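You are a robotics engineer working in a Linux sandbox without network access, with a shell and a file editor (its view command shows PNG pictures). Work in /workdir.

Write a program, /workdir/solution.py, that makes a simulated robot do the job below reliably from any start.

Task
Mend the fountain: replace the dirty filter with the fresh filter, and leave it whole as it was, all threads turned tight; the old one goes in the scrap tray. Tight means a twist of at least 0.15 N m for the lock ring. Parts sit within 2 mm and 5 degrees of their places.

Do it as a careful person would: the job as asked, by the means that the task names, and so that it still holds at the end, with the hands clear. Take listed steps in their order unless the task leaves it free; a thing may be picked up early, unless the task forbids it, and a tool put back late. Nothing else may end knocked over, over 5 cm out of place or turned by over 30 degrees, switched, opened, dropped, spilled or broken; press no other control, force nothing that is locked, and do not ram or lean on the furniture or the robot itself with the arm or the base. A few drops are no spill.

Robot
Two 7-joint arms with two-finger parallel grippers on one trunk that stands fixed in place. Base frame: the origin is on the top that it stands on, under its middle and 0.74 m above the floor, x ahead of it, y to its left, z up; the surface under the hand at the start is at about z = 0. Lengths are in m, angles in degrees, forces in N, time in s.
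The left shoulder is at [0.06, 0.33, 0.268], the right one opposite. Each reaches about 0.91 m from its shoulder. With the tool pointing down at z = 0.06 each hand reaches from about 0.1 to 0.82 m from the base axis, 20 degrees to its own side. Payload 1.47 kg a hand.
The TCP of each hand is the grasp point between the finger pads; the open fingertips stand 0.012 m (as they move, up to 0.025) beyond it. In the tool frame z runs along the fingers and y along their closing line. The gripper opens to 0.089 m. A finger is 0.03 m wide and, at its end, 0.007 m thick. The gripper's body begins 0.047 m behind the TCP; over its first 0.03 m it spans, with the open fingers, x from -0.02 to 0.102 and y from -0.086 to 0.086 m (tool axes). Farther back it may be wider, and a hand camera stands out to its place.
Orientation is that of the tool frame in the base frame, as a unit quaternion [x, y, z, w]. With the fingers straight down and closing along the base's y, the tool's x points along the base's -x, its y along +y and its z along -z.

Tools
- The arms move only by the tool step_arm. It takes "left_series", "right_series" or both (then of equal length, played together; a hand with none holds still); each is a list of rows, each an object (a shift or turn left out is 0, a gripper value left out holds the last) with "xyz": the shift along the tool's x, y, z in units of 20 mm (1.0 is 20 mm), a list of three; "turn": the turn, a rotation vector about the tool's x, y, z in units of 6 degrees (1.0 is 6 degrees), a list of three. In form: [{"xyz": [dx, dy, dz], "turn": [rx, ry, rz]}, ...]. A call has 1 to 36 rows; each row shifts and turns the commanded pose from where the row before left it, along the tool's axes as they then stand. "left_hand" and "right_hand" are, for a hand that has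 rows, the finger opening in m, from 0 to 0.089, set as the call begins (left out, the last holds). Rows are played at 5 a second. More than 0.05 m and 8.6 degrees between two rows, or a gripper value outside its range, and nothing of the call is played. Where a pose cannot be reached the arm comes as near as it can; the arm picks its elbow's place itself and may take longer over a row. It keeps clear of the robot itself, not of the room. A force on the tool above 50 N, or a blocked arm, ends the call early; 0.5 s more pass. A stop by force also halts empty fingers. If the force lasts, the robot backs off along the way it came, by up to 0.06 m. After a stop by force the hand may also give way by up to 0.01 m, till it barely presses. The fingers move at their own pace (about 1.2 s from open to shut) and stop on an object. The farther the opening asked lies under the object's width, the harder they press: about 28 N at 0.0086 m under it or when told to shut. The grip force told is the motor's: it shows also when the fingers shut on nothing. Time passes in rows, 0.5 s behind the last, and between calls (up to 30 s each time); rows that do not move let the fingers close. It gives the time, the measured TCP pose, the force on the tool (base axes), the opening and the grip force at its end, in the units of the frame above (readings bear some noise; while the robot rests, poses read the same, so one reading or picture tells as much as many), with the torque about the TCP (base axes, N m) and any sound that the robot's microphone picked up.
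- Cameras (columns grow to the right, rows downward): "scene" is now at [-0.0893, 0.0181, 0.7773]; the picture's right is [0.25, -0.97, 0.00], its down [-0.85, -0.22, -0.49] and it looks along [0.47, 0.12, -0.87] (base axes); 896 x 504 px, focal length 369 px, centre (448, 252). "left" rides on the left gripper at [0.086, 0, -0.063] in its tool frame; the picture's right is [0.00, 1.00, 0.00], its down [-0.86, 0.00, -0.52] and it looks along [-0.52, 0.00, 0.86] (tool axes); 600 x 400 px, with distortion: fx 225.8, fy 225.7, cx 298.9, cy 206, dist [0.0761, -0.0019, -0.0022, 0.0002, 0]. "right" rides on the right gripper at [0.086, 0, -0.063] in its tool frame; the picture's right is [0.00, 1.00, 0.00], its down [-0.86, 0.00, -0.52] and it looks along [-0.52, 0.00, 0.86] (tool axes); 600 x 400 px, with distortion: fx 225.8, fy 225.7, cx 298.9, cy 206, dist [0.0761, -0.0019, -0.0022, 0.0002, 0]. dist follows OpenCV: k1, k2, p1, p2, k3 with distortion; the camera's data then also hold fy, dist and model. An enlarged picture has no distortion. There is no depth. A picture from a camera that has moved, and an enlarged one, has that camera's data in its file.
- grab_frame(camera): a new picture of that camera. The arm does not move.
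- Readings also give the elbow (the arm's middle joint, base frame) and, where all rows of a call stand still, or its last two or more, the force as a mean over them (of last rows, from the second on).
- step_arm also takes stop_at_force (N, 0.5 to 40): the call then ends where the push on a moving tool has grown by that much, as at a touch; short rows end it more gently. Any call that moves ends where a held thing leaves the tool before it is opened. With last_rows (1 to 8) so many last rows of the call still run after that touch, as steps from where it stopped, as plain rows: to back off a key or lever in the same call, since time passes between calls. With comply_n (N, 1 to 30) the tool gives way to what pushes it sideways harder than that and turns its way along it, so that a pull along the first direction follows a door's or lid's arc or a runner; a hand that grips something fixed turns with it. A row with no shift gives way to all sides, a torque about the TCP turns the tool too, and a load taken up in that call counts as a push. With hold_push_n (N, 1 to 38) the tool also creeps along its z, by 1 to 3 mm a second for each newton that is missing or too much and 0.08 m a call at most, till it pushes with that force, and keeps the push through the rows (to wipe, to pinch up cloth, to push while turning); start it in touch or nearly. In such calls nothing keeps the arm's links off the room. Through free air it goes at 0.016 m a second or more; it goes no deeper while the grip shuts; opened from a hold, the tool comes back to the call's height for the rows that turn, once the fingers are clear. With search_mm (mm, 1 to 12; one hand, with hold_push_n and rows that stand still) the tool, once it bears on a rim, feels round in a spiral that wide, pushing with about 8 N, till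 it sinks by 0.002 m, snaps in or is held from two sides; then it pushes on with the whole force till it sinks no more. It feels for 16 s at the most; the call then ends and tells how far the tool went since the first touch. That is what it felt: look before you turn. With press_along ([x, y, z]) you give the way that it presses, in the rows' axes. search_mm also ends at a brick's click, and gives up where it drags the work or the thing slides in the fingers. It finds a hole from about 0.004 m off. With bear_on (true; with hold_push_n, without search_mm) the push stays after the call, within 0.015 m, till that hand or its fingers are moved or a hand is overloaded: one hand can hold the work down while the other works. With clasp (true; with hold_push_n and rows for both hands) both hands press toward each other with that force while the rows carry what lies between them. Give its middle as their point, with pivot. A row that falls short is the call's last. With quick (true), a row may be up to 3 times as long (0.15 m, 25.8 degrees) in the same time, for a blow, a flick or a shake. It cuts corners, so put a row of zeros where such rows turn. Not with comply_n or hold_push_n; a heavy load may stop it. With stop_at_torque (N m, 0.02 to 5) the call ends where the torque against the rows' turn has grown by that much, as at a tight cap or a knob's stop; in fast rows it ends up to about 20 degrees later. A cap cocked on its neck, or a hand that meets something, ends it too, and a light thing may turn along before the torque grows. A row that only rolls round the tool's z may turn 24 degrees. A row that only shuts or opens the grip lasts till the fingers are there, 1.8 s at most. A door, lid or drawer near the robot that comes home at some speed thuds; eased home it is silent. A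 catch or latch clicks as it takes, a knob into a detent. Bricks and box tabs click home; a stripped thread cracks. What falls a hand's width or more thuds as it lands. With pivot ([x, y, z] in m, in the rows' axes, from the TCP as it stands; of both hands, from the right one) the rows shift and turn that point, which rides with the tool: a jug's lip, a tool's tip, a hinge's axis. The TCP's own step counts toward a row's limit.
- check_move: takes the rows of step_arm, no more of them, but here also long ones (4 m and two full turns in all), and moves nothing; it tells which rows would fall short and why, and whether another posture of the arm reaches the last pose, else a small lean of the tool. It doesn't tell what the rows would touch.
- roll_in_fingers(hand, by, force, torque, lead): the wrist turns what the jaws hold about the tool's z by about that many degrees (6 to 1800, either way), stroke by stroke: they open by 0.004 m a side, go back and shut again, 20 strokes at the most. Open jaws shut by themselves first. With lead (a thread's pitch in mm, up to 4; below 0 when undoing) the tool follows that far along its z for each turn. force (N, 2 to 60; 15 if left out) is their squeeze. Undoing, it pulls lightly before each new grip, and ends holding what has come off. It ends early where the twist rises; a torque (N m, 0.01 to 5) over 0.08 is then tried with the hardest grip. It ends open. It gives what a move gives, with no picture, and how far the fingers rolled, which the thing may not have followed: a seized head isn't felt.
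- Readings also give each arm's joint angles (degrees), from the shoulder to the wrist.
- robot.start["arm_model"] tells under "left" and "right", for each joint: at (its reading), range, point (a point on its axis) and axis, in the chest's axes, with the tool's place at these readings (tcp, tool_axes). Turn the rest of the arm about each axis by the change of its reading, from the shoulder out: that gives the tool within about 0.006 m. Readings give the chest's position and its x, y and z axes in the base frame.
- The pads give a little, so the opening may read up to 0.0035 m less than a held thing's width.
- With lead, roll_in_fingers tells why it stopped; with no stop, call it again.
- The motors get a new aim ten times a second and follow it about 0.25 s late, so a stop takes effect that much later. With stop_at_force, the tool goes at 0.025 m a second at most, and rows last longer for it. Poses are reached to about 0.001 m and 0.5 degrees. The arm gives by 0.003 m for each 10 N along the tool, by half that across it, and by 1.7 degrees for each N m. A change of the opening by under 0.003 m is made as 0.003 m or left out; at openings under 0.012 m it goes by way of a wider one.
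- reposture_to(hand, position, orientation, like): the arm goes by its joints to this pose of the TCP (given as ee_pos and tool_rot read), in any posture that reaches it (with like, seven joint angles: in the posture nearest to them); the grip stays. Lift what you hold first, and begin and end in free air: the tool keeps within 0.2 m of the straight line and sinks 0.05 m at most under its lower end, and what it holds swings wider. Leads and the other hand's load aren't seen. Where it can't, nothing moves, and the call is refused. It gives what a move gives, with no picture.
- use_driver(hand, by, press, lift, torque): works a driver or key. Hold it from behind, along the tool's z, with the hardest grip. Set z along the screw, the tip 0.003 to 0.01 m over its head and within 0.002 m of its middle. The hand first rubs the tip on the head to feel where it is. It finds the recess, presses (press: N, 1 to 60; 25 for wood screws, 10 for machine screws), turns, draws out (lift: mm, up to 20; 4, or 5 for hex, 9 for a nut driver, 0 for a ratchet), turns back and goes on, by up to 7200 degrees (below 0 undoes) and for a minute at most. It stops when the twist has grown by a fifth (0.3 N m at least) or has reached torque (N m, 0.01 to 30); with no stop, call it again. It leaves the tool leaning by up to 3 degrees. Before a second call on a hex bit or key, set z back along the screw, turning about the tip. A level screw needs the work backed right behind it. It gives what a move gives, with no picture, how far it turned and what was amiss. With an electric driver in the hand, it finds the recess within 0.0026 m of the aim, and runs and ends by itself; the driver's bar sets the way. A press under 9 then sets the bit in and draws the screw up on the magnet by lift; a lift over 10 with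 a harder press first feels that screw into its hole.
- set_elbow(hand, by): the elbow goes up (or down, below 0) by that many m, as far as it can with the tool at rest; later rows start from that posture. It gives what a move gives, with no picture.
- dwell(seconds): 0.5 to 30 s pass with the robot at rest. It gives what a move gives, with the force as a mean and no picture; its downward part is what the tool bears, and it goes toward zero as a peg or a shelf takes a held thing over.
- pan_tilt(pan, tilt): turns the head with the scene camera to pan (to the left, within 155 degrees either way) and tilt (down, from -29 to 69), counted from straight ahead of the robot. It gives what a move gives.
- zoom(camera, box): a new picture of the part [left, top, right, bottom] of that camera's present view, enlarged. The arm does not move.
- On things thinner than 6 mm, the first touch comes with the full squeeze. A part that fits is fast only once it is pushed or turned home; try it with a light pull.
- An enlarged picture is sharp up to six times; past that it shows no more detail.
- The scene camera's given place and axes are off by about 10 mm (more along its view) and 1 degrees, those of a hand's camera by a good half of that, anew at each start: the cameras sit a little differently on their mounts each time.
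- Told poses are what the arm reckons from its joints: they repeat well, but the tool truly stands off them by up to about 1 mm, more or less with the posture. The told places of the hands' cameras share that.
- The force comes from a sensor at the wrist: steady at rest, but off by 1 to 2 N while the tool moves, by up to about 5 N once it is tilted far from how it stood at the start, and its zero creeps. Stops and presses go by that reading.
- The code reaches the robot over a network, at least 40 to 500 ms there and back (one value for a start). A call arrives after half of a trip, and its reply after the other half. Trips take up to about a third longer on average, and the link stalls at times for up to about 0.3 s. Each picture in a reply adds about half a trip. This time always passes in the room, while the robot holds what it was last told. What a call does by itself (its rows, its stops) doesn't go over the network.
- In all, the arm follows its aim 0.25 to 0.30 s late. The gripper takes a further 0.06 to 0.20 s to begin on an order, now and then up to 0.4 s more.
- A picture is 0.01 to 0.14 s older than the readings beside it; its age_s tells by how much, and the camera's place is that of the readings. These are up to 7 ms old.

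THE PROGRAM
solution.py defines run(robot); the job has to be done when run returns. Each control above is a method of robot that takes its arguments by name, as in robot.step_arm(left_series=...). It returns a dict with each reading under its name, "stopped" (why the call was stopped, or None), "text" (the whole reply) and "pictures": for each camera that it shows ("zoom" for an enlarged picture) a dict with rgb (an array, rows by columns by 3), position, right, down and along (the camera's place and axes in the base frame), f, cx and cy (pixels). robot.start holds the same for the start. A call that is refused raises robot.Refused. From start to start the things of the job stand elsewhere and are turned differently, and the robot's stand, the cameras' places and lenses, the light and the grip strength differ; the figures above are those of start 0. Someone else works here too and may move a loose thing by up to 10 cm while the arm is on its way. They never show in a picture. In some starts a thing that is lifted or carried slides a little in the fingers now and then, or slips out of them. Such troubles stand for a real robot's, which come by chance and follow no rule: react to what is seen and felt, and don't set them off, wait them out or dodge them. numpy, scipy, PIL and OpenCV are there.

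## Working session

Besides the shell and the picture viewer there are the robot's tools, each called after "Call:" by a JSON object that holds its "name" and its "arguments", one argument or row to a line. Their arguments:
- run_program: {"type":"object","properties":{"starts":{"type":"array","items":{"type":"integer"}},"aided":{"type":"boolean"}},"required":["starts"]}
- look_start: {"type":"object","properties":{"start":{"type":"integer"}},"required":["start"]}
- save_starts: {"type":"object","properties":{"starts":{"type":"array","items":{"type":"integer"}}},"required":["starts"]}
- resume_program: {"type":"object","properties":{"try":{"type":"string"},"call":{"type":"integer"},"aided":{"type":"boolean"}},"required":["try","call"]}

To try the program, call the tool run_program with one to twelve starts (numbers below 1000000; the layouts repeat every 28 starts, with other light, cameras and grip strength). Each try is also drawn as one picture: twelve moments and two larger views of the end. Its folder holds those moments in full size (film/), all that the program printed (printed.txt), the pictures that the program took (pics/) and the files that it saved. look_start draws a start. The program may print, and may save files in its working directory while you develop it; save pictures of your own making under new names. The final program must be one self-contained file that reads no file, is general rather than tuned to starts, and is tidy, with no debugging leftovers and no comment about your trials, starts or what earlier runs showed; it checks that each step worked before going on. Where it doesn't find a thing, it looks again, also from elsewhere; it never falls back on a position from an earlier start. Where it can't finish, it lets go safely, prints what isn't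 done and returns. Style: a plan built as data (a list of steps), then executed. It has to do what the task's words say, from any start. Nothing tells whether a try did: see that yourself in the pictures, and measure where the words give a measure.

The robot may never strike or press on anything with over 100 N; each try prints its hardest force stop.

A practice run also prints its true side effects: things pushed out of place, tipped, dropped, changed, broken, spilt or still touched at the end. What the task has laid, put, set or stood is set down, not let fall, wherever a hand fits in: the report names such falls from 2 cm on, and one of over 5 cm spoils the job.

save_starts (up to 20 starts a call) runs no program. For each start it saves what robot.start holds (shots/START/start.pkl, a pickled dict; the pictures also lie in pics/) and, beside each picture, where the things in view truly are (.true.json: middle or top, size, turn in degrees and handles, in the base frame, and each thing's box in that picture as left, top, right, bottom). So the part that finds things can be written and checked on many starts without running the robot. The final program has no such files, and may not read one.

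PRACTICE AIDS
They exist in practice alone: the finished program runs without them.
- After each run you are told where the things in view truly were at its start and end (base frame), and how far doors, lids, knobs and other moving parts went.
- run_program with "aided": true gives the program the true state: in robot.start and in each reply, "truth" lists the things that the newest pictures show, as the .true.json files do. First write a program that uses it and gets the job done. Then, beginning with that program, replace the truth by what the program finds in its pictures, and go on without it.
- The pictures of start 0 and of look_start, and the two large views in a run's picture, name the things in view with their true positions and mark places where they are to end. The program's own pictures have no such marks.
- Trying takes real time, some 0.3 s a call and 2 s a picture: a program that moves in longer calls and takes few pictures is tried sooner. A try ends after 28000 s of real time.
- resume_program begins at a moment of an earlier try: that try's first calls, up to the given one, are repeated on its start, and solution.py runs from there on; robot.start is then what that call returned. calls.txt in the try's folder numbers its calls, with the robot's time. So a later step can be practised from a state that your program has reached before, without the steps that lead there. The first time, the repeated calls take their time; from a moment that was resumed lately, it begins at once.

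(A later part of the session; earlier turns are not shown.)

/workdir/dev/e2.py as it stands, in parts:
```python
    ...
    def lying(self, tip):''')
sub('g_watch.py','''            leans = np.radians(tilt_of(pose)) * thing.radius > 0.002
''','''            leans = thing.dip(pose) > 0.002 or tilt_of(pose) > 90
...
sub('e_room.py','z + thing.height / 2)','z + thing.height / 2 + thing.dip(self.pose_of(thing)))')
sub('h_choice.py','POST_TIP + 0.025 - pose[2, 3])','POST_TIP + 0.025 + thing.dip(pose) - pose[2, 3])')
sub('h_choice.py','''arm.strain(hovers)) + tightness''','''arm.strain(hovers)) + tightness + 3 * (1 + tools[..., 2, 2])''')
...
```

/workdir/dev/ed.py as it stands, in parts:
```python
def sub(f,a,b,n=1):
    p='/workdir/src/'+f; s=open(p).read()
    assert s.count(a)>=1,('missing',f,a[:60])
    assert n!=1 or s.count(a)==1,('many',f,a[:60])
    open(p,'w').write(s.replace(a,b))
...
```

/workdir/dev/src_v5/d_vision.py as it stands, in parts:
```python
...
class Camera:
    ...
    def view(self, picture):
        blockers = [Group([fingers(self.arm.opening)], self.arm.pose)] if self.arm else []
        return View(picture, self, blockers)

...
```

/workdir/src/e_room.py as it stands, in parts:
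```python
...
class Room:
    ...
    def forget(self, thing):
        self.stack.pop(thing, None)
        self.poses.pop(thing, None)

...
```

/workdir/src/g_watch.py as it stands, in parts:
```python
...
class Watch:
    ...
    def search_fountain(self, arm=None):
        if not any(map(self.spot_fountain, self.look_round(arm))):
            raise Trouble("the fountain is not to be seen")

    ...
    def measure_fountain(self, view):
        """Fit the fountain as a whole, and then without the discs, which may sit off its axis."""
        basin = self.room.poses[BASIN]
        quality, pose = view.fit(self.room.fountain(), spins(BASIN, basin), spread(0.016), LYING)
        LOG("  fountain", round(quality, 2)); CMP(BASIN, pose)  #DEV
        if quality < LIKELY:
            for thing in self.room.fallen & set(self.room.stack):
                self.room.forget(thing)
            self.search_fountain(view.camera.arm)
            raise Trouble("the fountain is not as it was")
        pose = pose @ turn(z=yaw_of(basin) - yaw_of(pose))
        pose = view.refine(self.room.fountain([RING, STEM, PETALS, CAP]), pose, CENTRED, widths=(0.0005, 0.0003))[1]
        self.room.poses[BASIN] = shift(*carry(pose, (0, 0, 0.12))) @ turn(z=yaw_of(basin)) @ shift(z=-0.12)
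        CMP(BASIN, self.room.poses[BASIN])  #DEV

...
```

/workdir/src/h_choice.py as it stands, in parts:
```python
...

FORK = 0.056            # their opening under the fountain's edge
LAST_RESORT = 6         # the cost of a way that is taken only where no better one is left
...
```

```bash
cd /workdir && cat src/f_arm.py; cat dev/inject.py; cat dev/ed.py
```

```text
# ---------------------------------------------------------------- the arms

SHUT_TIP = 0.025
WRIST = 0.247           # behind the TCP
WRIST_OFFSET = 0.076    # of the forearm's end from the tool's axis
UPPER_ARM = 0.298
FOREARM = 0.351
EASY_POSTURE = [0, -20, 0, 115, 0, 60, 0]
# The gripper's body and its camera as balls in the tool frame: x, y, z and radius.
HAND = [(0, 0, -0.115, 0.05), (0, 0, -0.18, 0.055), (0, 0, -WRIST, 0.06),
        (0.05, 0, -0.085, 0.03), (0.092, 0, -0.075, 0.028)]


class Rig:
    """The robot with its newest readings and all that it has heard."""

    def __init__(self, robot):
        self.robot, self.readings, self.heard = robot, dict(robot.start), ""

    def call(self, control, **arguments):
        try:
            reply = getattr(self.robot, control)(**arguments)
        except self.robot.Refused as refusal:
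            raise Trouble(f"the robot refused {control}: {refusal}") from refusal
        self.readings.update(reply)
        self.heard += str(reply.get("heard") or "")
        return reply

    def heard_after(self, later, earlier):
        return self.heard.rfind(later) > self.heard.rfind(earlier)


class Arm:
    def __init__(self, rig, room, name, side):
        self.rig, self.room, self.name, self.side = rig, room, name, side
        self.shoulder = SHOULDER * (1, side, 1)
        self.aim = self.pose
        self.camera = Camera(rig, name, self)
        self.load = None        # the thing in the fingers
        self.grip = None        # the tool's pose in that thing's frame
        self.put_aside = []     # the things that it had to set down again
        self.way_back = []
        self.other = None

    def read(self, reading):
        return np.array(self.rig.readings[f"{self.name}_{reading}"])

    @property
    def pose(self):
        pose = shift(*self.read("ee_pos"))
        pose[:3, :3] = Rotation.from_quat(self.read("tool_rot")).as_matrix()
        return pose

    @property
    def opening(self):
        return float(self.read("width"))

    @property
    def twisted(self):
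        """Whether the shoulder or the wrist has turned over into a posture in which the arm reaches less."""
        _, _, swivel, _, roll, bend, _ = self.read("joint angles")
        return abs(swivel) > 100 or (abs(roll) > 90 and bend < -20)

    @property
    def load_pose(self):
        return self.pose @ inverse(self.grip)

    def wrists(self, tools):
        return tools[..., :3, 3] - WRIST * tools[..., :3, 2] - self.shoulder

    def winds(self, tools):
        """About how far the last joint is turned."""
        return wrap(heading_of(tools) - bearing(self.wrists(tools)) - 180)

    def strain(self, tools):
        """A cost that grows as the arm gets stretched, folded, wound up or close to the other arm's base."""
        wrists = self.wrists(tools)
        out = length(wrists[..., :2])
        stretch = (np.hypot(out - WRIST_OFFSET, wrists[..., 2]) - 0.39) / 0.25
        wind = np.abs(self.winds(tools)) / 165
        nearest = np.min([apart(tools @ shift(*point), shift(*self.other.shoulder))
                          for point in ((0, 0, 0), (0, 0, -WRIST), (0.09, 0, -0.07))], 0)
        cost = 2 * stretch ** 6 + 2 * wind ** 6 + 0.2 * wind ** 2 + crowding(nearest - 0.13, 0.13)
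        return np.where((stretch < 1) & (wind < 1) & (out > 0.14), cost, np.inf)

    def balls(self, tools, opening):
        """The centres and radii of balls that make up the hand and its load."""
        balls, half = list(HAND), opening / 2
        for side in (1, -1):
            balls += [(0, side * half, 0.012, 0.016), (0, side * (half + 0.012), -0.02, 0.02),
                      (0, side * (half + 0.02), -0.06, 0.026)]
        if self.load:
            balls += [(*point, 0.006) for point in carry(inverse(self.grip), self.load.shape.faces * (1, 1, 0))]
        balls = np.array(balls)
        return np.einsum("...ij,nj->...ni", tools[..., :3, :3], balls[:, :3]) + tools[..., None, :3, 3], balls[:, 3]

    def forearms(self, tools):
        """Points along the forearm, with the elbow up."""
        wrists, axes = self.wrists(tools), tools[..., :3, 2]
        ends = wrists - WRIST_OFFSET * unit(np.cross(axes, np.cross(level(wrists), axes)))
        span = length(ends)[..., None]
        along = ((UPPER_ARM ** 2 - FOREARM ** 2 + span ** 2) / (2 * span)).clip(-UPPER_ARM, UPPER_ARM)
        upward = unit(np.cross(ends, np.cross((0, 0, 1), ends)))
        elbows = along * unit(ends) + np.sqrt(UPPER_ARM ** 2 - along ** 2) * upward
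        return self.shoulder + np.linspace(elbows, ends, 6, axis=-2)

    def clearance(self, tools, opening, ignored=()):
        centres, radii = self.balls(tools, opening)
        forearms = self.forearms(tools)
        forearm_gaps = np.minimum(self.room.clutter_gaps(forearms), forearms[..., 2] - self.room.table) - 0.045
        table_gaps = 2 * (centres[..., 2] - radii - self.room.table)[..., :len(HAND)]
        return np.concatenate([self.room.gaps(centres, ignored) - radii, forearm_gaps, table_gaps], -1).min(-1)

    def room_from_other(self, tools, opening, other_tool):
        centres, radii = self.balls(tools, opening)
        other_centres, other_radii = self.other.balls(other_tool, self.other.opening)
        return (length(centres[..., None, :] - other_centres) - radii[:, None] - other_radii).min((-1, -2))

    def arc(self, goal, height, out, long_way):
        """A way round the shoulder, above a height and within a distance, that keeps the last joint in its range."""
        def polar(tool, wind):
            place = tool[:3, 3] - self.shoulder
            swing = bearing(place) + wrap(bearing(self.wrists(tool)) - bearing(place))
            heading = swing + 180 + wind + wrap(self.winds(tool) - wind)
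            lean = turn_of(turn(z=-heading) @ tool @ turn(y=180))
            return np.array([length(place[:2]), bearing(place), tool[2, 3], heading, *lean])

        first, last = polar(self.aim, self.side * self.read("joint angles")[6]), polar(goal, 0.0)
        if (abs(last[1] - first[1]) > 180) != long_way:
            last[[1, 3]] -= 360 * np.sign(last[1] - first[1])
        count = int(max(np.abs(last - first) / (1, 20, 1, 45, 20, 20, 20))) + 2
        return [shift(*self.shoulder[:2]) @ shift(*around(min(radius, out), angle, max(z, height)))
                @ turn(z=heading) @ turn(*lean) @ turn(y=180)
                for radius, angle, z, heading, *lean in np.linspace(first, last, count)] + [goal]

    def routes(self, goal, opening):
        """Free ways to a pose: the best that swings wide, that draws the hand in, and that goes the long way round."""
        for out, long_way in ((0.9, False), (0.36, False), (0.36, True)):
            routes = []
            for height in (0.0, 0.13, 0.17, 0.21, 0.25, 0.30, 0.35):
                route = self.arc(goal, height, out, long_way)
                tools = np.array([self.aim] + strides([self.aim] + route, 0.015))
                gaps = np.minimum(self.clearance(tools, opening), self.room_from_other(tools, opening, self.other.pose))
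                allowance = max(0.0, 0.02 - min(gaps[0], gaps[-1]))
                routes.append((height + crowding(gaps.min() + allowance, 0.03), route))
            cost, route = min(routes, key=first_of)
            if cost < np.inf:
                yield route

    def rows(self, poses):
        changes = [inverse(start) @ end for start, end in zip([self.aim] + poses, poses)]
        return {f"{self.name}_series": [{"xyz": (change[:3, 3] / 0.02).tolist(),
                                         "turn": (turn_of(change) / 6).tolist()} for change in changes]}

    def can_follow(self, poses):
        text = ""
        with suppress(Trouble):
            text = self.rig.call("check_move", **self.rows(poses))["text"]
        if "every row is in reach" not in text: LOG("  check", self.name, poses[-1][:3, 3], round(heading_of(poses[-1])), len(poses), text[:260])  #DEV
        return "every row is in reach" in text

    def call(self, control, **arguments):
        """Run a control that moves the arm, and notice when the load is gone."""
        reply = self.rig.call(control, **arguments)
        self.aim = self.pose
        if self.load and self.opening < self.load.width - 0.006:
            lost, self.load = self.load, None
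            self.room.lose(lost, self.load_pose)
            raise Trouble(f"the {lost.name} slipped out of the fingers")
        return reply

    def play(self, path, opening=None, **options):
        """Follow a path of short strides. Tells whether a touch stopped it."""
        if opening is not None:
            options[f"{self.name}_hand"] = opening
        for first in range(0, len(path), 36):
            part = path[first:first + 36]
            reply = self.call("step_arm", **self.rows(part), **options)
            if reply["stopped"] or "out of reach" in reply["text"]:
                return True
            if "hold_push_n" not in options:
                self.aim = part[-1]
        return False

    def move(self, poses, opening=None, pace=0.028):
        """Go through poses in free air."""
        if self.play(strides([self.aim] + poses, pace), opening) or length((self.pose - self.aim)[:3, 3]) > 0.012:
            self.aim = self.pose
            raise Trouble(f"the {self.name} arm did not get through")
        off = inverse(self.aim) @ self.pose
        self.aim = nudged(self.aim, [*500 * off[:3, 3], *turn_of(off) / 2])

    def travel(self, goal, opening=None, then=()):
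        """Go to a pose by a free way, if one leads there and on through further poses. Tells whether it did."""
        if opening is None and np.allclose(self.aim, goal, atol=0.01):
            return True
        for route in self.routes(goal, self.opening if opening is None else opening):
            if self.can_follow(route + list(then)):
                self.way_back = route[::-1] + [self.aim]
                leg = 4 if all(tilt_of(tool) > 130 for tool in route) else 1
                for first in range(0, len(route), leg):
                    self.move(route[first:first + leg], opening)
                    self.raise_elbow()
                return True
        return False

    def raise_elbow(self):
        if self.read("elbow")[2] < self.forearms(self.pose)[0, 2] - 0.025:
            self.call("set_elbow", hand=self.name, by=0.2)

    def settle(self, goal):
        """Go to a nearby pose as exactly as the arm can."""
        for _ in range(3):
            self.move([goal], pace=0.008)
            if apart(self.pose, goal) < 0.0007:
                return

    def feel(self, goal, beyond=0.0, force=4.0):
        """Go straight to a pose, slowly at the end, and so much farther. Tells whether it touched something."""
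        way = (goal - self.aim)[:3, 3]
        near, end = shift(*-min(0.004, length(way)) * unit(way)) @ goal, shift(*beyond * unit(way)) @ goal
        return self.play(strides([self.aim, near], 0.005, 2.0) + strides([near, end], 0.0012), stop_at_force=force)

    def set_fingers(self, opening):
        self.play([self.aim], opening)

    def back_off(self, rise):
        """Go straight up, also where leaving a touch ends the first call."""
        goal = shift(z=rise) @ self.aim
        if self.play(strides([self.aim, goal], 0.006)):
            self.move([goal], pace=0.006)
        self.aim = self.pose

    def lookout(self, angle, out=0.36):
        """A pose high beside the shoulder from which the camera looks down on the table."""
        return shift(*self.shoulder + around(out, self.side * angle, 0.13)) @ pointing(self.side * angle + 180, -25)

    def retreat(self, goal):
        """Go to a pose, if need be after going back some of the way that the hand came."""
        while not self.travel(goal):
            if not self.way_back or not self.can_follow(self.way_back[:3]):
                raise Trouble(f"the {self.name} arm finds no way to the side")
            self.move(self.way_back[:3])
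            del self.way_back[:3]

    def stand_by(self):
        """Get out of the other arm's way, and turn the shoulder right away from a fountain that stands next to it."""
        aside = self.lookout(55, 0.48)
        if self.twisted:
            with suppress(Trouble):
                self.retreat(aside)
        if self.twisted and self.pose[2, 3] > self.room.table + TALLEST + 0.05:
            self.call("reposture_to", hand=self.name, position=aside[:3, 3].tolist(), like=EASY_POSTURE,
                      orientation=Rotation.from_matrix(aside[:3, :3]).as_quat().tolist())
        cramped = BASIN in self.room.poses and apart(self.room.poses[BASIN], shift(*self.shoulder)) < 0.185
        self.retreat(self.lookout(130, 0.55) if cramped else aside)
# ---- fault injection (development only): drops a carried part now and then, to try the recovery
import random as _rnd
_seize, _play = Job.seize, Arm.play
_inj = dict(left=None, rng=None, count={})
def _seize2(self, arm, thing, tool):
    _seize(self, arm, thing, tool)
    if _inj['rng'] is None: _inj['rng'] = _rnd.Random(int(abs(self.room.table) * 1e9))
    r = _inj['rng']; key = (thing.name, max(PROXY.snaps, default=0))
    _inj['left'] = r.randint(12, 42) if r.random() < 0.4 and key not in _inj['count'] and 'tighten' not in PLAN[key[1]].title else None
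    _inj['count'][key] = 1; _inj['z'] = arm.pose[2, 3]
def _play2(self, path, opening=None, **o):
    if self.load and _inj['left'] is not None and opening is None and 'hold_push_n' not in o and path[-1][2, 3] > _inj['z'] + 0.02:
        if len(path) <= _inj['left']: _inj['left'] -= len(path)
        else:
            k, _inj['left'] = _inj['left'], None
            if k: _play(self, path[:k], None, **o)
            LOG('INJECT', self.load.name, self.load_pose[:3, 3], 'off post', round(float(apart(self.load_pose, self.room.poses[BASIN])), 3), f'[{PROXY.n}]')
            name = self.load.name
            self.rig.call('step_arm', **self.rows(path[k:k + 3]), **{f'{self.name}_hand': self.opening + 0.012}); self.aim = self.pose
            try: _play(self, [self.aim], 0.0)
            finally: TRUTH(type('J', (), dict(rig=self.rig)), 'scene', name)
    return _play(self, path, opening, **o)
Job.seize, Arm.play = _seize2, _play2
def sub(f,a,b,n=1):
    p='/workdir/src/'+f; s=open(p).read()
    assert s.count(a)>=1,('missing',f,a[:60])
    assert n!=1 or s.count(a)==1,('many',f,a[:60])
    open(p,'w').write(s.replace(a,b))
def span(f,a,b,new):
    p='/workdir/src/'+f; s=open(p).read(); i=s.index(a); j=s.index(b,i+1) if b else len(s)
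    open(p,'w').write(s[:i]+new+s[j:])
```

```bash
cd /workdir && python3 - <<'E'
import sys; sys.path.insert(0,'dev')
from ed import *
sub('g_watch.py','''            for thing in self.room.fallen & set(self.room.stack):
                self.room.forget(thing)
            self.search_fountain(view.camera.arm)
''','''            doubtful = self.room.fallen & set(self.room.stack)
            for thing in doubtful:
                self.room.forget(thing)
            if not doubtful:
                self.search_fountain(view.camera.arm)
''')
sub('h_choice.py',"# their opening under the fountain's edge","# the fingers' opening under the fountain's edge")
E
./build.sh dev; cat dev/show.sh
```

```text
NO MEMBER other width 674
1710 solution.py
#!/bin/bash
# compact log: joins truth lines
for d in "$@"; do echo "=== $d"; python3 - "$d" <<'PY'
import sys,re
t=open(sys.argv[1]+'/log.txt').read()
t=re.sub(r'\n\s+vs truth\s*',' || ',t).replace(' tilt 0 ',' ').replace(', ',',').replace('hand would fall short','')
t=re.sub(r'(left|right) : row [\d,]+ ','',t)
print("\n".join(l[:190] for l in t.split("\n") if "tumbles" not in l))
PY
done
```

Call:
{"name": "run_program", "arguments": {
  "starts": [84,85,86,87,88,89,90,91,92,97,105,110],
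  "aided": true
}}

```text
start 84: the program ran to its end; ended at 1063 s after 419 calls; force stops 0; side effects: none; picture: runs/051_start84/film.png
truly, at the start (base frame, m): fountain basin middle [0.281, 0.115, 0.075], turned -101.0 degrees; drinking dish middle [0.281, 0.115, 0.076], turned -101.0 degrees; fresh filter middle [0.338, -0.236, 0.006], turned -87.0 degrees; flower stem middle [0.281, 0.115, 0.117], turned -101.0 degrees; petal ring middle [0.281, 0.115, 0.139], turned -101.0 degrees; lock ring middle [0.281, 0.115, 0.095], turned -101.0 degrees; nozzle cap middle [0.281, 0.115, 0.155], turned -101.0 degrees; scrap top [0.316, 0.332, -0.001], turned -97.0 degrees; fountain leaflet middle [0.567, -0.002, 0.127], turned -92.0 degrees; scrap tray middle [0.316, 0.332, 0.006], turned -97.0 degrees
truly, at the end (base frame, m): fountain basin middle [0.281, 0.115, 0.075], turned -101.0 degrees; drinking dish middle [0.281, 0.117, 0.076], turned -42.0 degrees; fresh filter middle [0.281, 0.116, 0.058], turned 138.0 degrees; flower stem middle [0.281, 0.116, 0.117], turned -100.0 degrees; petal ring middle [0.282, 0.116, 0.139], turned -102.0 degrees; lock ring middle [0.281, 0.115, 0.095], turned -76.0 degrees; nozzle cap middle [0.281, 0.115, 0.155], turned -70.0 degrees; dirty filter middle [0.321, 0.333, 0.01], turned -23.0 degrees; scrap top [0.316, 0.332, -0.001], turned -97.0 degrees; clay flowerpot middle [0.422, 0.571, 0.047], turned -97.0 degrees
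The fountain is whole again with the fresh filter, and the dirty one lies in the scrap tray.

start 85: the program ran to its end; ended at 1146 s after 465 calls; force stops 0; side effects: none; picture: runs/051_start85/film.png
truly, at the start (base frame, m): fountain basin middle [0.232, 0.12, 0.074], turned -136.0 degrees; drinking dish middle [0.232, 0.12, 0.076], turned -136.0 degrees; fresh filter middle [0.212, -0.153, 0.005], turned -88.0 degrees; flower stem middle [0.232, 0.12, 0.116], turned -136.0 degrees; petal ring middle [0.232, 0.12, 0.138], turned -136.0 degrees; lock ring middle [0.232, 0.12, 0.094], turned -136.0 degrees; nozzle cap middle [0.232, 0.12, 0.154], turned -136.0 degrees; scrap top [0.215, 0.41, -0.002], turned -87.0 degrees; clay flowerpot middle [0.524, 0.527, 0.057], turned -87.0 degrees; clay flowerpot middle [0.276, 0.664, 0.047], turned -87.0 degrees; scrap tray middle [0.215, 0.41, 0.005], turned -87.0 degrees; fountain leaflet middle [0.541, 0.138, 0.127], turned -93.0 degrees
truly, at the end (base frame, m): fountain basin middle [0.232, 0.12, 0.074], turned -136.0 degrees; drinking dish middle [0.232, 0.12, 0.076], turned -136.0 degrees; flower stem middle [0.232, 0.121, 0.116], turned 44.0 degrees; petal ring middle [0.232, 0.12, 0.138], turned 163.0 degrees; lock ring middle [0.232, 0.12, 0.094], turned -21.0 degrees; nozzle cap middle [0.232, 0.12, 0.154], turned 147.0 degrees; dirty filter middle [0.216, 0.412, 0.009], turned -41.0 degrees; scrap top [0.215, 0.41, -0.002], turned -87.0 degrees; clay flowerpot middle [0.276, 0.664, 0.047], turned -87.0 degrees; clay flowerpot middle [0.524, 0.527, 0.057], turned -87.0 degrees
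put in the fresh filter: the fresh filter slipped out of the fingers
The fountain is whole again with the fresh filter, and the dirty one lies in the scrap tray.

start 86: the program ran to its end; ended at 1245 s after 455 calls; force stops 0; side effects: none; picture: runs/051_start86/film.png
truly, at the start (base frame, m): fountain basin middle [0.196, 0.036, 0.074], turned -64.0 degrees; drinking dish middle [0.196, 0.036, 0.075], turned -64.0 degrees; fresh filter middle [0.248, -0.318, 0.005], turned -88.0 degrees; flower stem middle [0.196, 0.036, 0.116], turned -64.0 degrees; petal ring middle [0.196, 0.036, 0.138], turned -64.0 degrees; nozzle cap middle [0.196, 0.036, 0.154], turned -64.0 degrees; scrap top [0.349, 0.252, -0.002], turned -98.0 degrees; fountain leaflet middle [0.517, -0.103, 0.127], turned -92.0 degrees; scrap tray middle [0.349, 0.252, 0.005], turned -98.0 degrees
truly, at the end (base frame, m): fountain basin middle [0.196, 0.036, 0.074], turned -64.0 degrees; drinking dish middle [0.196, 0.035, 0.075], turned -64.0 degrees; flower stem middle [0.197, 0.036, 0.116], turned -64.0 degrees; petal ring middle [0.197, 0.036, 0.138], turned -66.0 degrees; lock ring middle [0.196, 0.036, 0.094], turned -11.0 degrees; nozzle cap middle [0.196, 0.036, 0.154], turned -66.0 degrees; dirty filter middle [0.349, 0.252, 0.009], turned 37.0 degrees; scrap top [0.349, 0.252, -0.002], turned -98.0 degrees; steel cat dish middle [0.292, -0.548, 0.015], turned -98.0 degrees; clay flowerpot middle [0.458, 0.489, 0.047], turned -98.0 degrees
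put in the fresh filter: the fingers missed the fresh filter
The fountain is whole again with the fresh filter, and the dirty one lies in the scrap tray.

start 87: the program ran to its end; ended at 1080 s after 422 calls; force stops 0; side effects: none; picture: runs/051_start87/film.png
truly, at the start (base frame, m): fountain basin middle [0.196, 0.16, 0.077], turned -125.0 degrees; drinking dish middle [0.196, 0.16, 0.078], turned -125.0 degrees; fresh filter middle [0.197, -0.083, 0.008], turned -101.0 degrees; flower stem middle [0.196, 0.16, 0.119], turned -125.0 degrees; petal ring middle [0.196, 0.16, 0.141], turned -125.0 degrees; nozzle cap middle [0.196, 0.16, 0.157], turned -125.0 degrees; scrap top [0.303, 0.368, 0.001], turned -103.0 degrees; clay flowerpot middle [0.433, 0.595, 0.049], turned -103.0 degrees; steel cat dish middle [0.458, -0.346, 0.018], turned -103.0 degrees; clay flowerpot middle [0.632, 0.394, 0.06], turned -103.0 degrees; scrap tray middle [0.303, 0.368, 0.008], turned -103.0 degrees
truly, at the end (base frame, m): fountain basin middle [0.196, 0.16, 0.077], turned -125.0 degrees; drinking dish middle [0.196, 0.159, 0.078], turned 145.0 degrees; fresh filter middle [0.195, 0.159, 0.06], turned 175.0 degrees; flower stem middle [0.196, 0.16, 0.119], turned -125.0 degrees; petal ring middle [0.196, 0.16, 0.141], turned -123.0 degrees; lock ring middle [0.196, 0.16, 0.097], turned 94.0 degrees; nozzle cap middle [0.196, 0.16, 0.157], turned -104.0 degrees; dirty filter middle [0.303, 0.369, 0.012], turned -58.0 degrees; scrap top [0.303, 0.368, 0.001], turned -103.0 degrees; clay flowerpot middle [0.433, 0.595, 0.049], turned -103.0 degrees
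The fountain is whole again with the fresh filter, and the dirty one lies in the scrap tray.

start 88: the program ran to its end; ended at 953 s after 427 calls; force stops 0; side effects: none; picture: runs/051_start88/film.png
truly, at the start (base frame, m): fountain basin middle [0.27, -0.171, 0.081], turned -124.0 degrees; drinking dish middle [0.27, -0.171, 0.083], turned -124.0 degrees; fresh filter middle [0.245, -0.281, 0.01], turned -101.0 degrees; flower stem middle [0.271, -0.167, 0.123], turned -126.0 degrees; petal ring middle [0.271, -0.166, 0.145], turned -127.0 degrees; lock ring middle [0.27, -0.17, 0.101], turned -124.0 degrees; nozzle cap middle [0.271, -0.165, 0.162], turned -124.0 degrees; dirty filter middle [0.27, -0.173, 0.065], turned -124.0 degrees; scrap top [0.222, 0.118, 0.001], turned 68.0 degrees; fountain leaflet middle [0.496, 0.148, 0.129], turned -86.0 degrees; steel cat dish middle [0.392, -0.462, 0.018], turned -78.0 degrees; scrap tray middle [0.222, 0.118, 0.008], turned 68.0 degrees; steel cat dish middle [0.618, -0.273, 0.018], turned -78.0 degrees
truly, at the end (base frame, m): fountain basin middle [0.269, -0.176, 0.077], turned -125.0 degrees; drinking dish middle [0.27, -0.176, 0.078], turned -125.0 degrees; fresh filter middle [0.27, -0.176, 0.06], turned -65.0 degrees; flower stem middle [0.27, -0.176, 0.119], turned -125.0 degrees; petal ring middle [0.269, -0.176, 0.141], turned -125.0 degrees; lock ring middle [0.269, -0.176, 0.097], turned -76.0 degrees; nozzle cap middle [0.269, -0.176, 0.157], turned -30.0 degrees; dirty filter middle [0.223, 0.119, 0.012], turned -126.0 degrees; scrap top [0.222, 0.118, 0.001], turned 68.0 degrees; clay flowerpot middle [0.199, 0.57, 0.049], turned -78.0 degrees; clay flowerpot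 middle [0.464, 0.472, 0.06], turned -78.0 degrees
The fountain is whole again with the fresh filter, and the dirty one lies in the scrap tray.

start 89: the program ran to its end; ended at 1017 s after 407 calls; force stops 1, the hardest at 56 N; side effects: none; picture: runs/051_start89/film.png
truly, at the start (base frame, m): fountain basin middle [0.246, 0.194, 0.079], turned -135.0 degrees; drinking dish middle [0.246, 0.194, 0.081], turned -135.0 degrees; fresh filter middle [0.205, -0.146, 0.01], turned -98.0 degrees; flower stem middle [0.246, 0.194, 0.121], turned -135.0 degrees; petal ring middle [0.246, 0.194, 0.143], turned -135.0 degrees; nozzle cap middle [0.246, 0.194, 0.159], turned -135.0 degrees; dirty filter middle [0.246, 0.194, 0.062], turned -135.0 degrees; scrap top [0.359, 0.412, 0.003], turned -102.0 degrees; fountain leaflet middle [0.534, 0.151, 0.132], turned -97.0 degrees; clay flowerpot middle [0.484, 0.641, 0.052], turned -102.0 degrees; scrap tray middle [0.359, 0.412, 0.01], turned -102.0 degrees; clay flowerpot middle [0.688, 0.446, 0.062], turned -102.0 degrees; steel cat dish middle [0.534, -0.298, 0.02], turned -102.0 degrees
truly, at the end (base frame, m): fountain basin middle [0.246, 0.194, 0.079], turned -135.0 degrees; drinking dish middle [0.247, 0.194, 0.081], turned -136.0 degrees; fresh filter middle [0.246, 0.193, 0.062], turned -135.0 degrees; flower stem middle [0.246, 0.194, 0.121], turned -135.0 degrees; petal ring middle [0.246, 0.194, 0.143], turned -135.0 degrees; lock ring middle [0.246, 0.194, 0.099], turned -84.0 degrees; nozzle cap middle [0.246, 0.194, 0.159], turned -131.0 degrees; dirty filter middle [0.361, 0.412, 0.014], turned -57.0 degrees; scrap top [0.359, 0.412, 0.003], turned -102.0 degrees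; clay flowerpot middle [0.484, 0.641, 0.052], turned -102.0 degrees
The fountain is whole again with the fresh filter, and the dirty one lies in the scrap tray.

start 90: the program ran to its end; ended at 1133 s after 426 calls; force stops 0; side effects: none; picture: runs/051_start90/film.png
truly, at the start (base frame, m): fountain basin middle [0.195, 0.147, 0.075], turned -128.0 degrees; drinking dish middle [0.195, 0.147, 0.076], turned -128.0 degrees; fresh filter middle [0.242, -0.185, 0.006], turned -83.0 degrees; flower stem middle [0.195, 0.146, 0.117], turned -128.0 degrees; petal ring middle [0.195, 0.146, 0.139], turned -128.0 degrees; lock ring middle [0.195, 0.147, 0.095], turned -128.0 degrees; nozzle cap middle [0.195, 0.147, 0.155], turned -128.0 degrees; scrap top [0.31, 0.368, -0.001], turned -92.0 degrees; clay flowerpot middle [0.394, 0.615, 0.047], turned -92.0 degrees; fountain leaflet middle [0.602, 0.1, 0.127], turned -82.0 degrees; scrap tray middle [0.31, 0.368, 0.006], turned -92.0 degrees; clay flowerpot middle [0.628, 0.456, 0.058], turned -92.0 degrees
truly, at the end (base frame, m): fountain basin middle [0.194, 0.147, 0.075], turned -128.0 degrees; drinking dish middle [0.195, 0.146, 0.076], turned -127.0 degrees; fresh filter middle [0.195, 0.146, 0.058], turned -67.0 degrees; flower stem middle [0.194, 0.147, 0.117], turned -128.0 degrees; petal ring middle [0.194, 0.146, 0.139], turned -128.0 degrees; lock ring middle [0.194, 0.147, 0.095], turned 161.0 degrees; nozzle cap middle [0.194, 0.147, 0.155], turned -127.0 degrees; dirty filter middle [0.311, 0.368, 0.01], turned -62.0 degrees; scrap top [0.31, 0.368, -0.001], turned -92.0 degrees; clay flowerpot middle [0.394, 0.615, 0.047], turned -92.0 degrees
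The fountain is whole again with the fresh filter, and the dirty one lies in the scrap tray.

start 91: the program ran to its end; ended at 965 s after 427 calls; force stops 1, the hardest at 50 N; side effects: none; picture: runs/051_start91/film.png
truly, at the start (base frame, m): fountain basin middle [0.24, -0.244, 0.079], turned -68.0 degrees; drinking dish middle [0.24, -0.244, 0.081], turned -68.0 degrees; fresh filter middle [0.206, -0.449, 0.01], turned -101.0 degrees; flower stem middle [0.24, -0.244, 0.121], turned -68.0 degrees; petal ring middle [0.24, -0.244, 0.143], turned -68.0 degrees; lock ring middle [0.24, -0.244, 0.099], turned -68.0 degrees; nozzle cap middle [0.24, -0.244, 0.16], turned -68.0 degrees; scrap top [0.271, 0.147, 0.003], turned -89.0 degrees; steel cat dish middle [0.346, -0.652, 0.021], turned -89.0 degrees; fountain leaflet middle [0.534, -0.199, 0.132], turned -90.0 degrees
truly, at the end (base frame, m): fountain basin middle [0.24, -0.244, 0.079], turned -67.0 degrees; drinking dish middle [0.239, -0.243, 0.081], turned -8.0 degrees; flower stem middle [0.239, -0.243, 0.121], turned -68.0 degrees; petal ring middle [0.24, -0.244, 0.143], turned -67.0 degrees; lock ring middle [0.24, -0.244, 0.099], turned 14.0 degrees; nozzle cap middle [0.24, -0.244, 0.16], turned -67.0 degrees; dirty filter middle [0.272, 0.147, 0.014], turned -119.0 degrees; scrap top [0.271, 0.147, 0.003], turned -89.0 degrees; steel cat dish middle [0.346, -0.652, 0.021], turned -89.0 degrees
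take off the drinking dish: the drinking dish does not come free
The fountain is whole again with the fresh filter, and the dirty one lies in the scrap tray.

start 92: the program ran to its end; ended at 1014 s after 440 calls; force stops 0; side effects: none; picture: runs/051_start92/film.png
truly, at the start (base frame, m): fountain basin middle [0.227, 0.076, 0.072], turned -94.0 degrees; drinking dish middle [0.227, 0.076, 0.074], turned -94.0 degrees; fresh filter middle [0.185, -0.132, 0.003], turned -91.0 degrees; flower stem middle [0.227, 0.076, 0.114], turned -94.0 degrees; petal ring middle [0.227, 0.076, 0.136], turned -94.0 degrees; nozzle cap middle [0.227, 0.076, 0.153], turned -94.0 degrees; scrap top [0.345, 0.32, -0.004], turned -98.0 degrees; fountain leaflet middle [0.551, 0.055, 0.125], turned -101.0 degrees; clay flowerpot middle [0.456, 0.556, 0.045], turned -98.0 degrees; scrap tray middle [0.345, 0.32, 0.003], turned -98.0 degrees; clay flowerpot middle [0.671, 0.372, 0.055], turned -98.0 degrees
truly, at the end (base frame, m): fountain basin middle [0.227, 0.076, 0.072], turned -95.0 degrees; drinking dish middle [0.228, 0.075, 0.074], turned -95.0 degrees; flower stem middle [0.227, 0.075, 0.114], turned -94.0 degrees; petal ring middle [0.227, 0.076, 0.136], turned -95.0 degrees; lock ring middle [0.227, 0.076, 0.092], turned -113.0 degrees; nozzle cap middle [0.227, 0.076, 0.153], turned -93.0 degrees; dirty filter middle [0.347, 0.321, 0.007], turned -23.0 degrees; scrap top [0.345, 0.32, -0.004], turned -98.0 degrees; clay flowerpot middle [0.456, 0.556, 0.045], turned -98.0 degrees
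take off the flower stem: the flower stem slipped out of the fingers
The fountain is whole again with the fresh filter, and the dirty one lies in the scrap tray.

start 97: the program ran to its end; ended at 1064 s after 462 calls; force stops 0; side effects: none; picture: runs/051_start97/film.png
truly, at the start (base frame, m): fountain basin middle [0.254, -0.282, 0.087], turned -112.0 degrees; drinking dish middle [0.254, -0.282, 0.088], turned -112.0 degrees; fresh filter middle [0.218, -0.335, 0.004], turned -76.0 degrees; flower stem middle [0.259, -0.274, 0.127], turned -111.0 degrees; petal ring middle [0.261, -0.27, 0.149], turned -111.0 degrees; lock ring middle [0.256, -0.278, 0.106], turned -112.0 degrees; nozzle cap middle [0.263, -0.268, 0.165], turned -112.0 degrees; scrap top [0.276, 0.216, -0.003], turned -94.0 degrees; fountain leaflet middle [0.565, -0.094, 0.126], turned -97.0 degrees; steel cat dish middle [0.268, -0.586, 0.014], turned -94.0 degrees; steel cat dish middle [0.538, -0.467, 0.014], turned -94.0 degrees
truly, at the end (base frame, m): fountain basin middle [0.308, -0.179, 0.073], turned -107.0 degrees; drinking dish middle [0.308, -0.18, 0.075], turned -107.0 degrees; fresh filter middle [0.309, -0.179, 0.056], turned 73.0 degrees; flower stem middle [0.308, -0.18, 0.115], turned -107.0 degrees; petal ring middle [0.309, -0.179, 0.137], turned -108.0 degrees; lock ring middle [0.308, -0.179, 0.093], turned -179.0 degrees; nozzle cap middle [0.308, -0.179, 0.153], turned 147.0 degrees; dirty filter middle [0.277, 0.215, 0.008], turned 161.0 degrees; scrap top [0.276, 0.216, -0.003], turned -94.0 degrees; steel cat dish middle [0.268, -0.586, 0.014], turned -94.0 degrees; clay flowerpot middle [0.37, 0.459, 0.046], turned -94.0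 degrees
The fountain is whole again with the fresh filter, and the dirty one lies in the scrap tray.

start 105: the program ran to its end; ended at 1003 s after 437 calls; force stops 0; side effects: none; picture: runs/051_start105/film.png
truly, at the start (base frame, m): fountain basin middle [0.275, -0.196, 0.083], turned -127.0 degrees; drinking dish middle [0.275, -0.195, 0.085], turned -127.0 degrees; fresh filter middle [0.247, -0.317, 0.011], turned -104.0 degrees; flower stem middle [0.275, -0.193, 0.125], turned -127.0 degrees; petal ring middle [0.275, -0.192, 0.147], turned -127.0 degrees; lock ring middle [0.275, -0.194, 0.103], turned -127.0 degrees; nozzle cap middle [0.276, -0.191, 0.164], turned -127.0 degrees; dirty filter middle [0.275, -0.197, 0.067], turned -127.0 degrees; scrap top [0.248, 0.2, 0.003], turned -80.0 degrees; fountain leaflet middle [0.57, -0.041, 0.132], turned -80.0 degrees; scrap tray middle [0.248, 0.2, 0.01], turned -80.0 degrees; steel cat dish middle [0.44, -0.579, 0.02], turned -80.0 degrees
truly, at the end (base frame, m): fountain basin middle [0.273, -0.2, 0.079], turned -127.0 degrees; drinking dish middle [0.274, -0.199, 0.081], turned -127.0 degrees; fresh filter middle [0.274, -0.2, 0.062], turned -66.0 degrees; flower stem middle [0.274, -0.199, 0.121], turned 52.0 degrees; petal ring middle [0.273, -0.2, 0.143], turned -124.0 degrees; lock ring middle [0.273, -0.2, 0.099], turned -179.0 degrees; nozzle cap middle [0.273, -0.2, 0.159], turned -128.0 degrees; dirty filter middle [0.248, 0.199, 0.014], turned 175.0 degrees; scrap top [0.248, 0.2, 0.003], turned -80.0 degrees; steel cat dish middle [0.44, -0.579, 0.02], turned -80.0 degrees; clay flowerpot middle [0.279, 0.459, 0.052], turned -80.0 degrees
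The fountain is whole again with the fresh filter, and the dirty one lies in the scrap tray.

start 110: the program ran to its end; ended at 1181 s after 441 calls; force stops 0; side effects: none; picture: runs/051_start110/film.png
truly, at the start (base frame, m): fountain basin middle [0.083, 0.174, 0.077], turned -98.0 degrees; drinking dish middle [0.083, 0.174, 0.078], turned -98.0 degrees; fresh filter middle [0.158, -0.093, 0.008], turned -88.0 degrees; flower stem middle [0.083, 0.174, 0.119], turned -98.0 degrees; petal ring middle [0.083, 0.174, 0.141], turned -98.0 degrees; nozzle cap middle [0.083, 0.174, 0.157], turned -98.0 degrees; scrap top [0.298, 0.384, 0.001], turned -91.0 degrees; scrap tray middle [0.298, 0.384, 0.008], turned -91.0 degrees; steel cat dish middle [0.342, -0.417, 0.018], turned -91.0 degrees; clay flowerpot middle [0.376, 0.633, 0.049], turned -91.0 degrees; steel cat dish middle [0.604, -0.281, 0.018], turned -91.0 degrees; clay flowerpot middle [0.614, 0.479, 0.06], turned -91.0 degrees
truly, at the end (base frame, m): fountain basin middle [0.083, 0.174, 0.077], turned -99.0 degrees; drinking dish middle [0.083, 0.173, 0.078], turned -97.0 degrees; fresh filter middle [0.083, 0.173, 0.06], turned -159.0 degrees; flower stem middle [0.083, 0.174, 0.119], turned -99.0 degrees; petal ring middle [0.083, 0.175, 0.141], turned -98.0 degrees; lock ring middle [0.083, 0.174, 0.097], turned 160.0 degrees; nozzle cap middle [0.083, 0.174, 0.157], turned 143.0 degrees; dirty filter middle [0.299, 0.385, 0.012], turned -31.0 degrees; scrap top [0.298, 0.384, 0.001], turned -91.0 degrees
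The fountain is whole again with the fresh filter, and the dirty one lies in the scrap tray.
```

```bash
cd /workdir && cp -r src dev/src_v6 && python3 dev/hard.py runs/051_start89 runs/051_start91 2>&1 | tail -30; cat dev/hard.py dev/rec.py; grep -n -B6 -A14 "TROUBLE" runs/051_start91/log.txt | cut -c1-200; grep -n -A3 "pressed" runs/051_start*/log.txt | grep pressed | cut -c1-220
```

```text
runs/051_start89 400 step_arm stopped in row 14 (right hand): the force on the tool passed its limit at 56 N (the readings are from after th
runs/051_start91 220 step_arm stopped in row 1 (right hand): the force on the tool passed its limit at 50 N (the readings are from after the
import sys,pickle,numpy as np
for run in sys.argv[1:]:
    rec=pickle.load(open(run+'/rec.pkl','rb'))
    for r in rec:
        t=r['text'] or ''
        if 'its limit' in t or 'blocked' in t and r['name']!='check_move': print(run,r['n'],r['name'],str(r['extra'].get('stopped'))[:110])
import sys,pickle,numpy as np
from scipy.spatial.transform import Rotation as R
rec=pickle.load(open(sys.argv[1]+'/rec.pkl','rb')); a,b=int(sys.argv[2]),int(sys.argv[3]); names=sys.argv[4:]
f=lambda v,k=1,d=1:','.join(f'{x*k:.{d}f}' for x in v)
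for r in rec[a:b+1]:
    if r['name']=='check_move': continue
    kw=r['kw']; h='left' if 'left_series' in kw else 'right' if 'right_series' in kw else kw.get('hand') or kw.get('camera'); s=r['state']
    o=[str(r['n']),r['name'][:5],str(h)[0]]
    if r['name'] in('step_arm','roll_in_fingers'):
        M=R.from_quat(s[h+'_tool_rot']).as_matrix()
        o+=[' '.join(f"{k.split('_')[-1]}={round(v,3) if isinstance(v,float) else v}" for k,v in kw.items() if k not in('press_along','hand')),'p',f(s[h+'_ee_pos'],1000),'z',f(M[:,2],1,2),'yaw %.1f'%np.degrees(np.arctan2(-M[0,1],M[1,1])),'F',f(s[h+'_contact_force']),'T',f(s[h+'_ft_torque'],1,2),'w%.1f'%(s[h+'_width']*1000),str(r['extra'].get('stopped') or '')[8:60].replace(f'({h} hand)',''),str(r['extra'].get('heard') or '')]
    if r['pics']:
        for t in r['truth'] or []:
            if any(n in t['name'] for n in names): o+=[t['name'].split()[-1],f(t['centre'],1000),f"y{t['yaw']} t{t['tilt']}"]
    print(*o)
101-  fountain 0.79
102-      vs truth  [0.3, 0.3, 2.0] 0 tilt 0 [216]
103-      vs truth  [0.5, 0.5, 2.0] 0 tilt 0 [216]
104-  on post drinking dish 0.82 True [-0.2, -0.0, 0.2] 0.2
105-      vs truth  [0.4, 0.3, 1.8] 0 tilt 0 [216]
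106-  seized 0.0385 [0.3, 0.2, 0.3] [0.3, 0.1, 0.7]
107:TROUBLE [220] the drinking dish does not come free pop
108-  holds drinking dish [('r', 3.6, -143)] 15
109-  fountain 0.8
110-      vs truth  [-0.3, 0.6, 2.1] -10 tilt 0 [227]
111-      vs truth  [-0.1, 0.7, 2.1] -1 tilt 0 [227]
112-  on post drinking dish 0.83 True [-0.1, 0.2, 0.2] 0.2
113-      vs truth  [-0.3, 0.7, 1.8] 0 tilt 0 [227]
114-  seized 0.0385 [0.3, 0.4, 0.3] [0.7, -0.2, 0.9]
115-  load right drinking dish 0.78 0.77 [-1.3, -0.4, 0.2] [0.0, 0.5, -0.1]
116-      vs truth  [0.1, 0.2, 2.1] 0 tilt 0 [235]
117-  set down True [0.1, -0.4, 0.9] [0.09, -0.59, 0.0008]
118-  measure drinking dish 0.94 0
119-      vs truth  [-0.3, 0.6, 1.8] 0 tilt 0 [240]
120-[240] t=533.2 10 put the dirty filter in the scrap tray
121-  holds dirty filter [('r', 1.7, -143)] 15
runs/051_start105/log.txt:252:  pressed 20 pop [0.4, 0.4, -0.8] [0.1, -0.5, 1.5] stopped in row 16 (right hand): the force on the tool changed by as much as was asked; the commanded pose now lies on the row's line, as fa
runs/051_start105/log.txt:254:  pressed 28 popsnap [0.8, 0.5, -2.0] [-0.3, -0.9, 1.3] stopped in row 14 (right hand): the force on the tool changed by as much as was asked; the commanded pose now lies on the row's line, 
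runs/051_start110/log.txt:244:  pressed 20 pop [0.3, -1.1, -0.0] [0.4, -0.1, 2.2] stopped in row 15 (left hand): the force on the tool changed by as much as was asked; the commanded pose now lies on the row's line, as fa
runs/051_start110/log.txt:246:  pressed 28 popsnap [0.1, -0.4, -1.2] [0.4, -1.0, 1.2] stopped in row 14 (left hand): the force on the tool changed by as much as was asked; the commanded pose now lies on the row's line, a
runs/051_start84/log.txt:238:  pressed 20 popsnap [0.4, -1.0, -1.5] [0.7, -0.1, 1.7] stopped in row 16 (left hand): the force on the tool changed by as much as was asked; the commanded pose now lies on the row's line, as
runs/051_start85/log.txt:264:  pressed 20 popsnap [0.5, -0.6, -2.6] [0.1, 0.0, 0.7] stopped in row 16 (left hand): the force on the tool changed by as much as was asked; the commanded pose now lies on the row's line, as 
runs/051_start86/log.txt:248:  pressed 20 pop [0.8, 1.2, 0.8] [-0.4, 0.4, 0.6] stopped in row 14 (right hand): the force on the tool changed by as much as was asked; the commanded pose now lies on the row's line, as far 
runs/051_start86/log.txt:250:  pressed 28 popsnap [0.3, 0.5, -0.5] [-0.9, -0.1, 2.2] stopped in row 14 (right hand): the force on the tool changed by as much as was asked; the commanded pose now lies on the row's line, a
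runs/051_start87/log.txt:240:  pressed 20 popsnap [0.6, -0.6, -2.1] [-0.3, -0.1, 0.7] stopped in row 16 (left hand): the force on the tool changed by as much as was asked; the commanded pose now lies on the row's line, a
runs/051_start88/log.txt:241:  pressed 20 pop [0.6, 0.0, -1.4] [-0.4, 0.2, 1.4] stopped in row 15 (right hand): the force on the tool changed by as much as was asked; the commanded pose now lies on the row's line, as far
runs/051_start88/log.txt:243:  pressed 28 popsnap [1.3, 0.1, -2.3] [0.4, 0.8, 0.1] stopped in row 14 (right hand): the force on the tool changed by as much as was asked; the commanded pose now lies on the row's line, as 
runs/051_start89/log.txt:233:  pressed 20 pop [0.5, 0.1, -0.8] [-0.4, -1.8, 3.2] stopped in row 18 (right hand): the force on the tool changed by as much as was asked; the commanded pose now lies on the row's line, as fa
runs/051_start89/log.txt:235:  pressed 28 popsnap [0.1, 1.3, -2.1] [0.1, -1.3, 4.0] stopped in row 14 (right hand): the force on the tool passed its limit at 56 N (the readings are from after the stop); the commanded pos
runs/051_start90/log.txt:252:  pressed 20 popsnap [0.1, 0.3, -2.3] [-0.5, 1.6, 1.0] stopped in row 17 (right hand): the force on the tool changed by as much as was asked; the commanded pose now lies on the row's line, as
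runs/051_start91/log.txt:253:  pressed 20 pop [0.9, 0.2, -1.6] [1.0, 0.6, 0.6] stopped in row 16 (right hand): the force on the tool changed by as much as was asked; the commanded pose now lies on the row's line, as far 
runs/051_start91/log.txt:255:  pressed 28 popsnap [0.5, 0.8, -2.9] [-2.5, -0.5, 4.4] stopped in row 14 (right hand): the force on the tool changed by as much as was asked; the commanded pose now lies on the row's line, a
runs/051_start92/log.txt:250:  pressed 20 popthudsnap [0.6, 1.2, -1.5] [-0.2, -0.2, 1.0] stopped in row 16 (right hand): the force on the tool changed by as much as was asked; the commanded pose now lies on the row's lin
runs/051_start97/log.txt:257:  pressed 20 pop [0.4, -0.0, -0.5] [-0.9, 0.2, 2.2] stopped in row 15 (right hand): the force on the tool changed by as much as was asked; the commanded pose now lies on the row's line, as fa
runs/051_start97/log.txt:259:  pressed 28 popsnap [0.6, 0.6, -1.5] [0.3, 0.1, 0.7] stopped in row 14 (right hand): the force on the tool changed by as much as was asked; the commanded pose now lies on the row's line, as 
```

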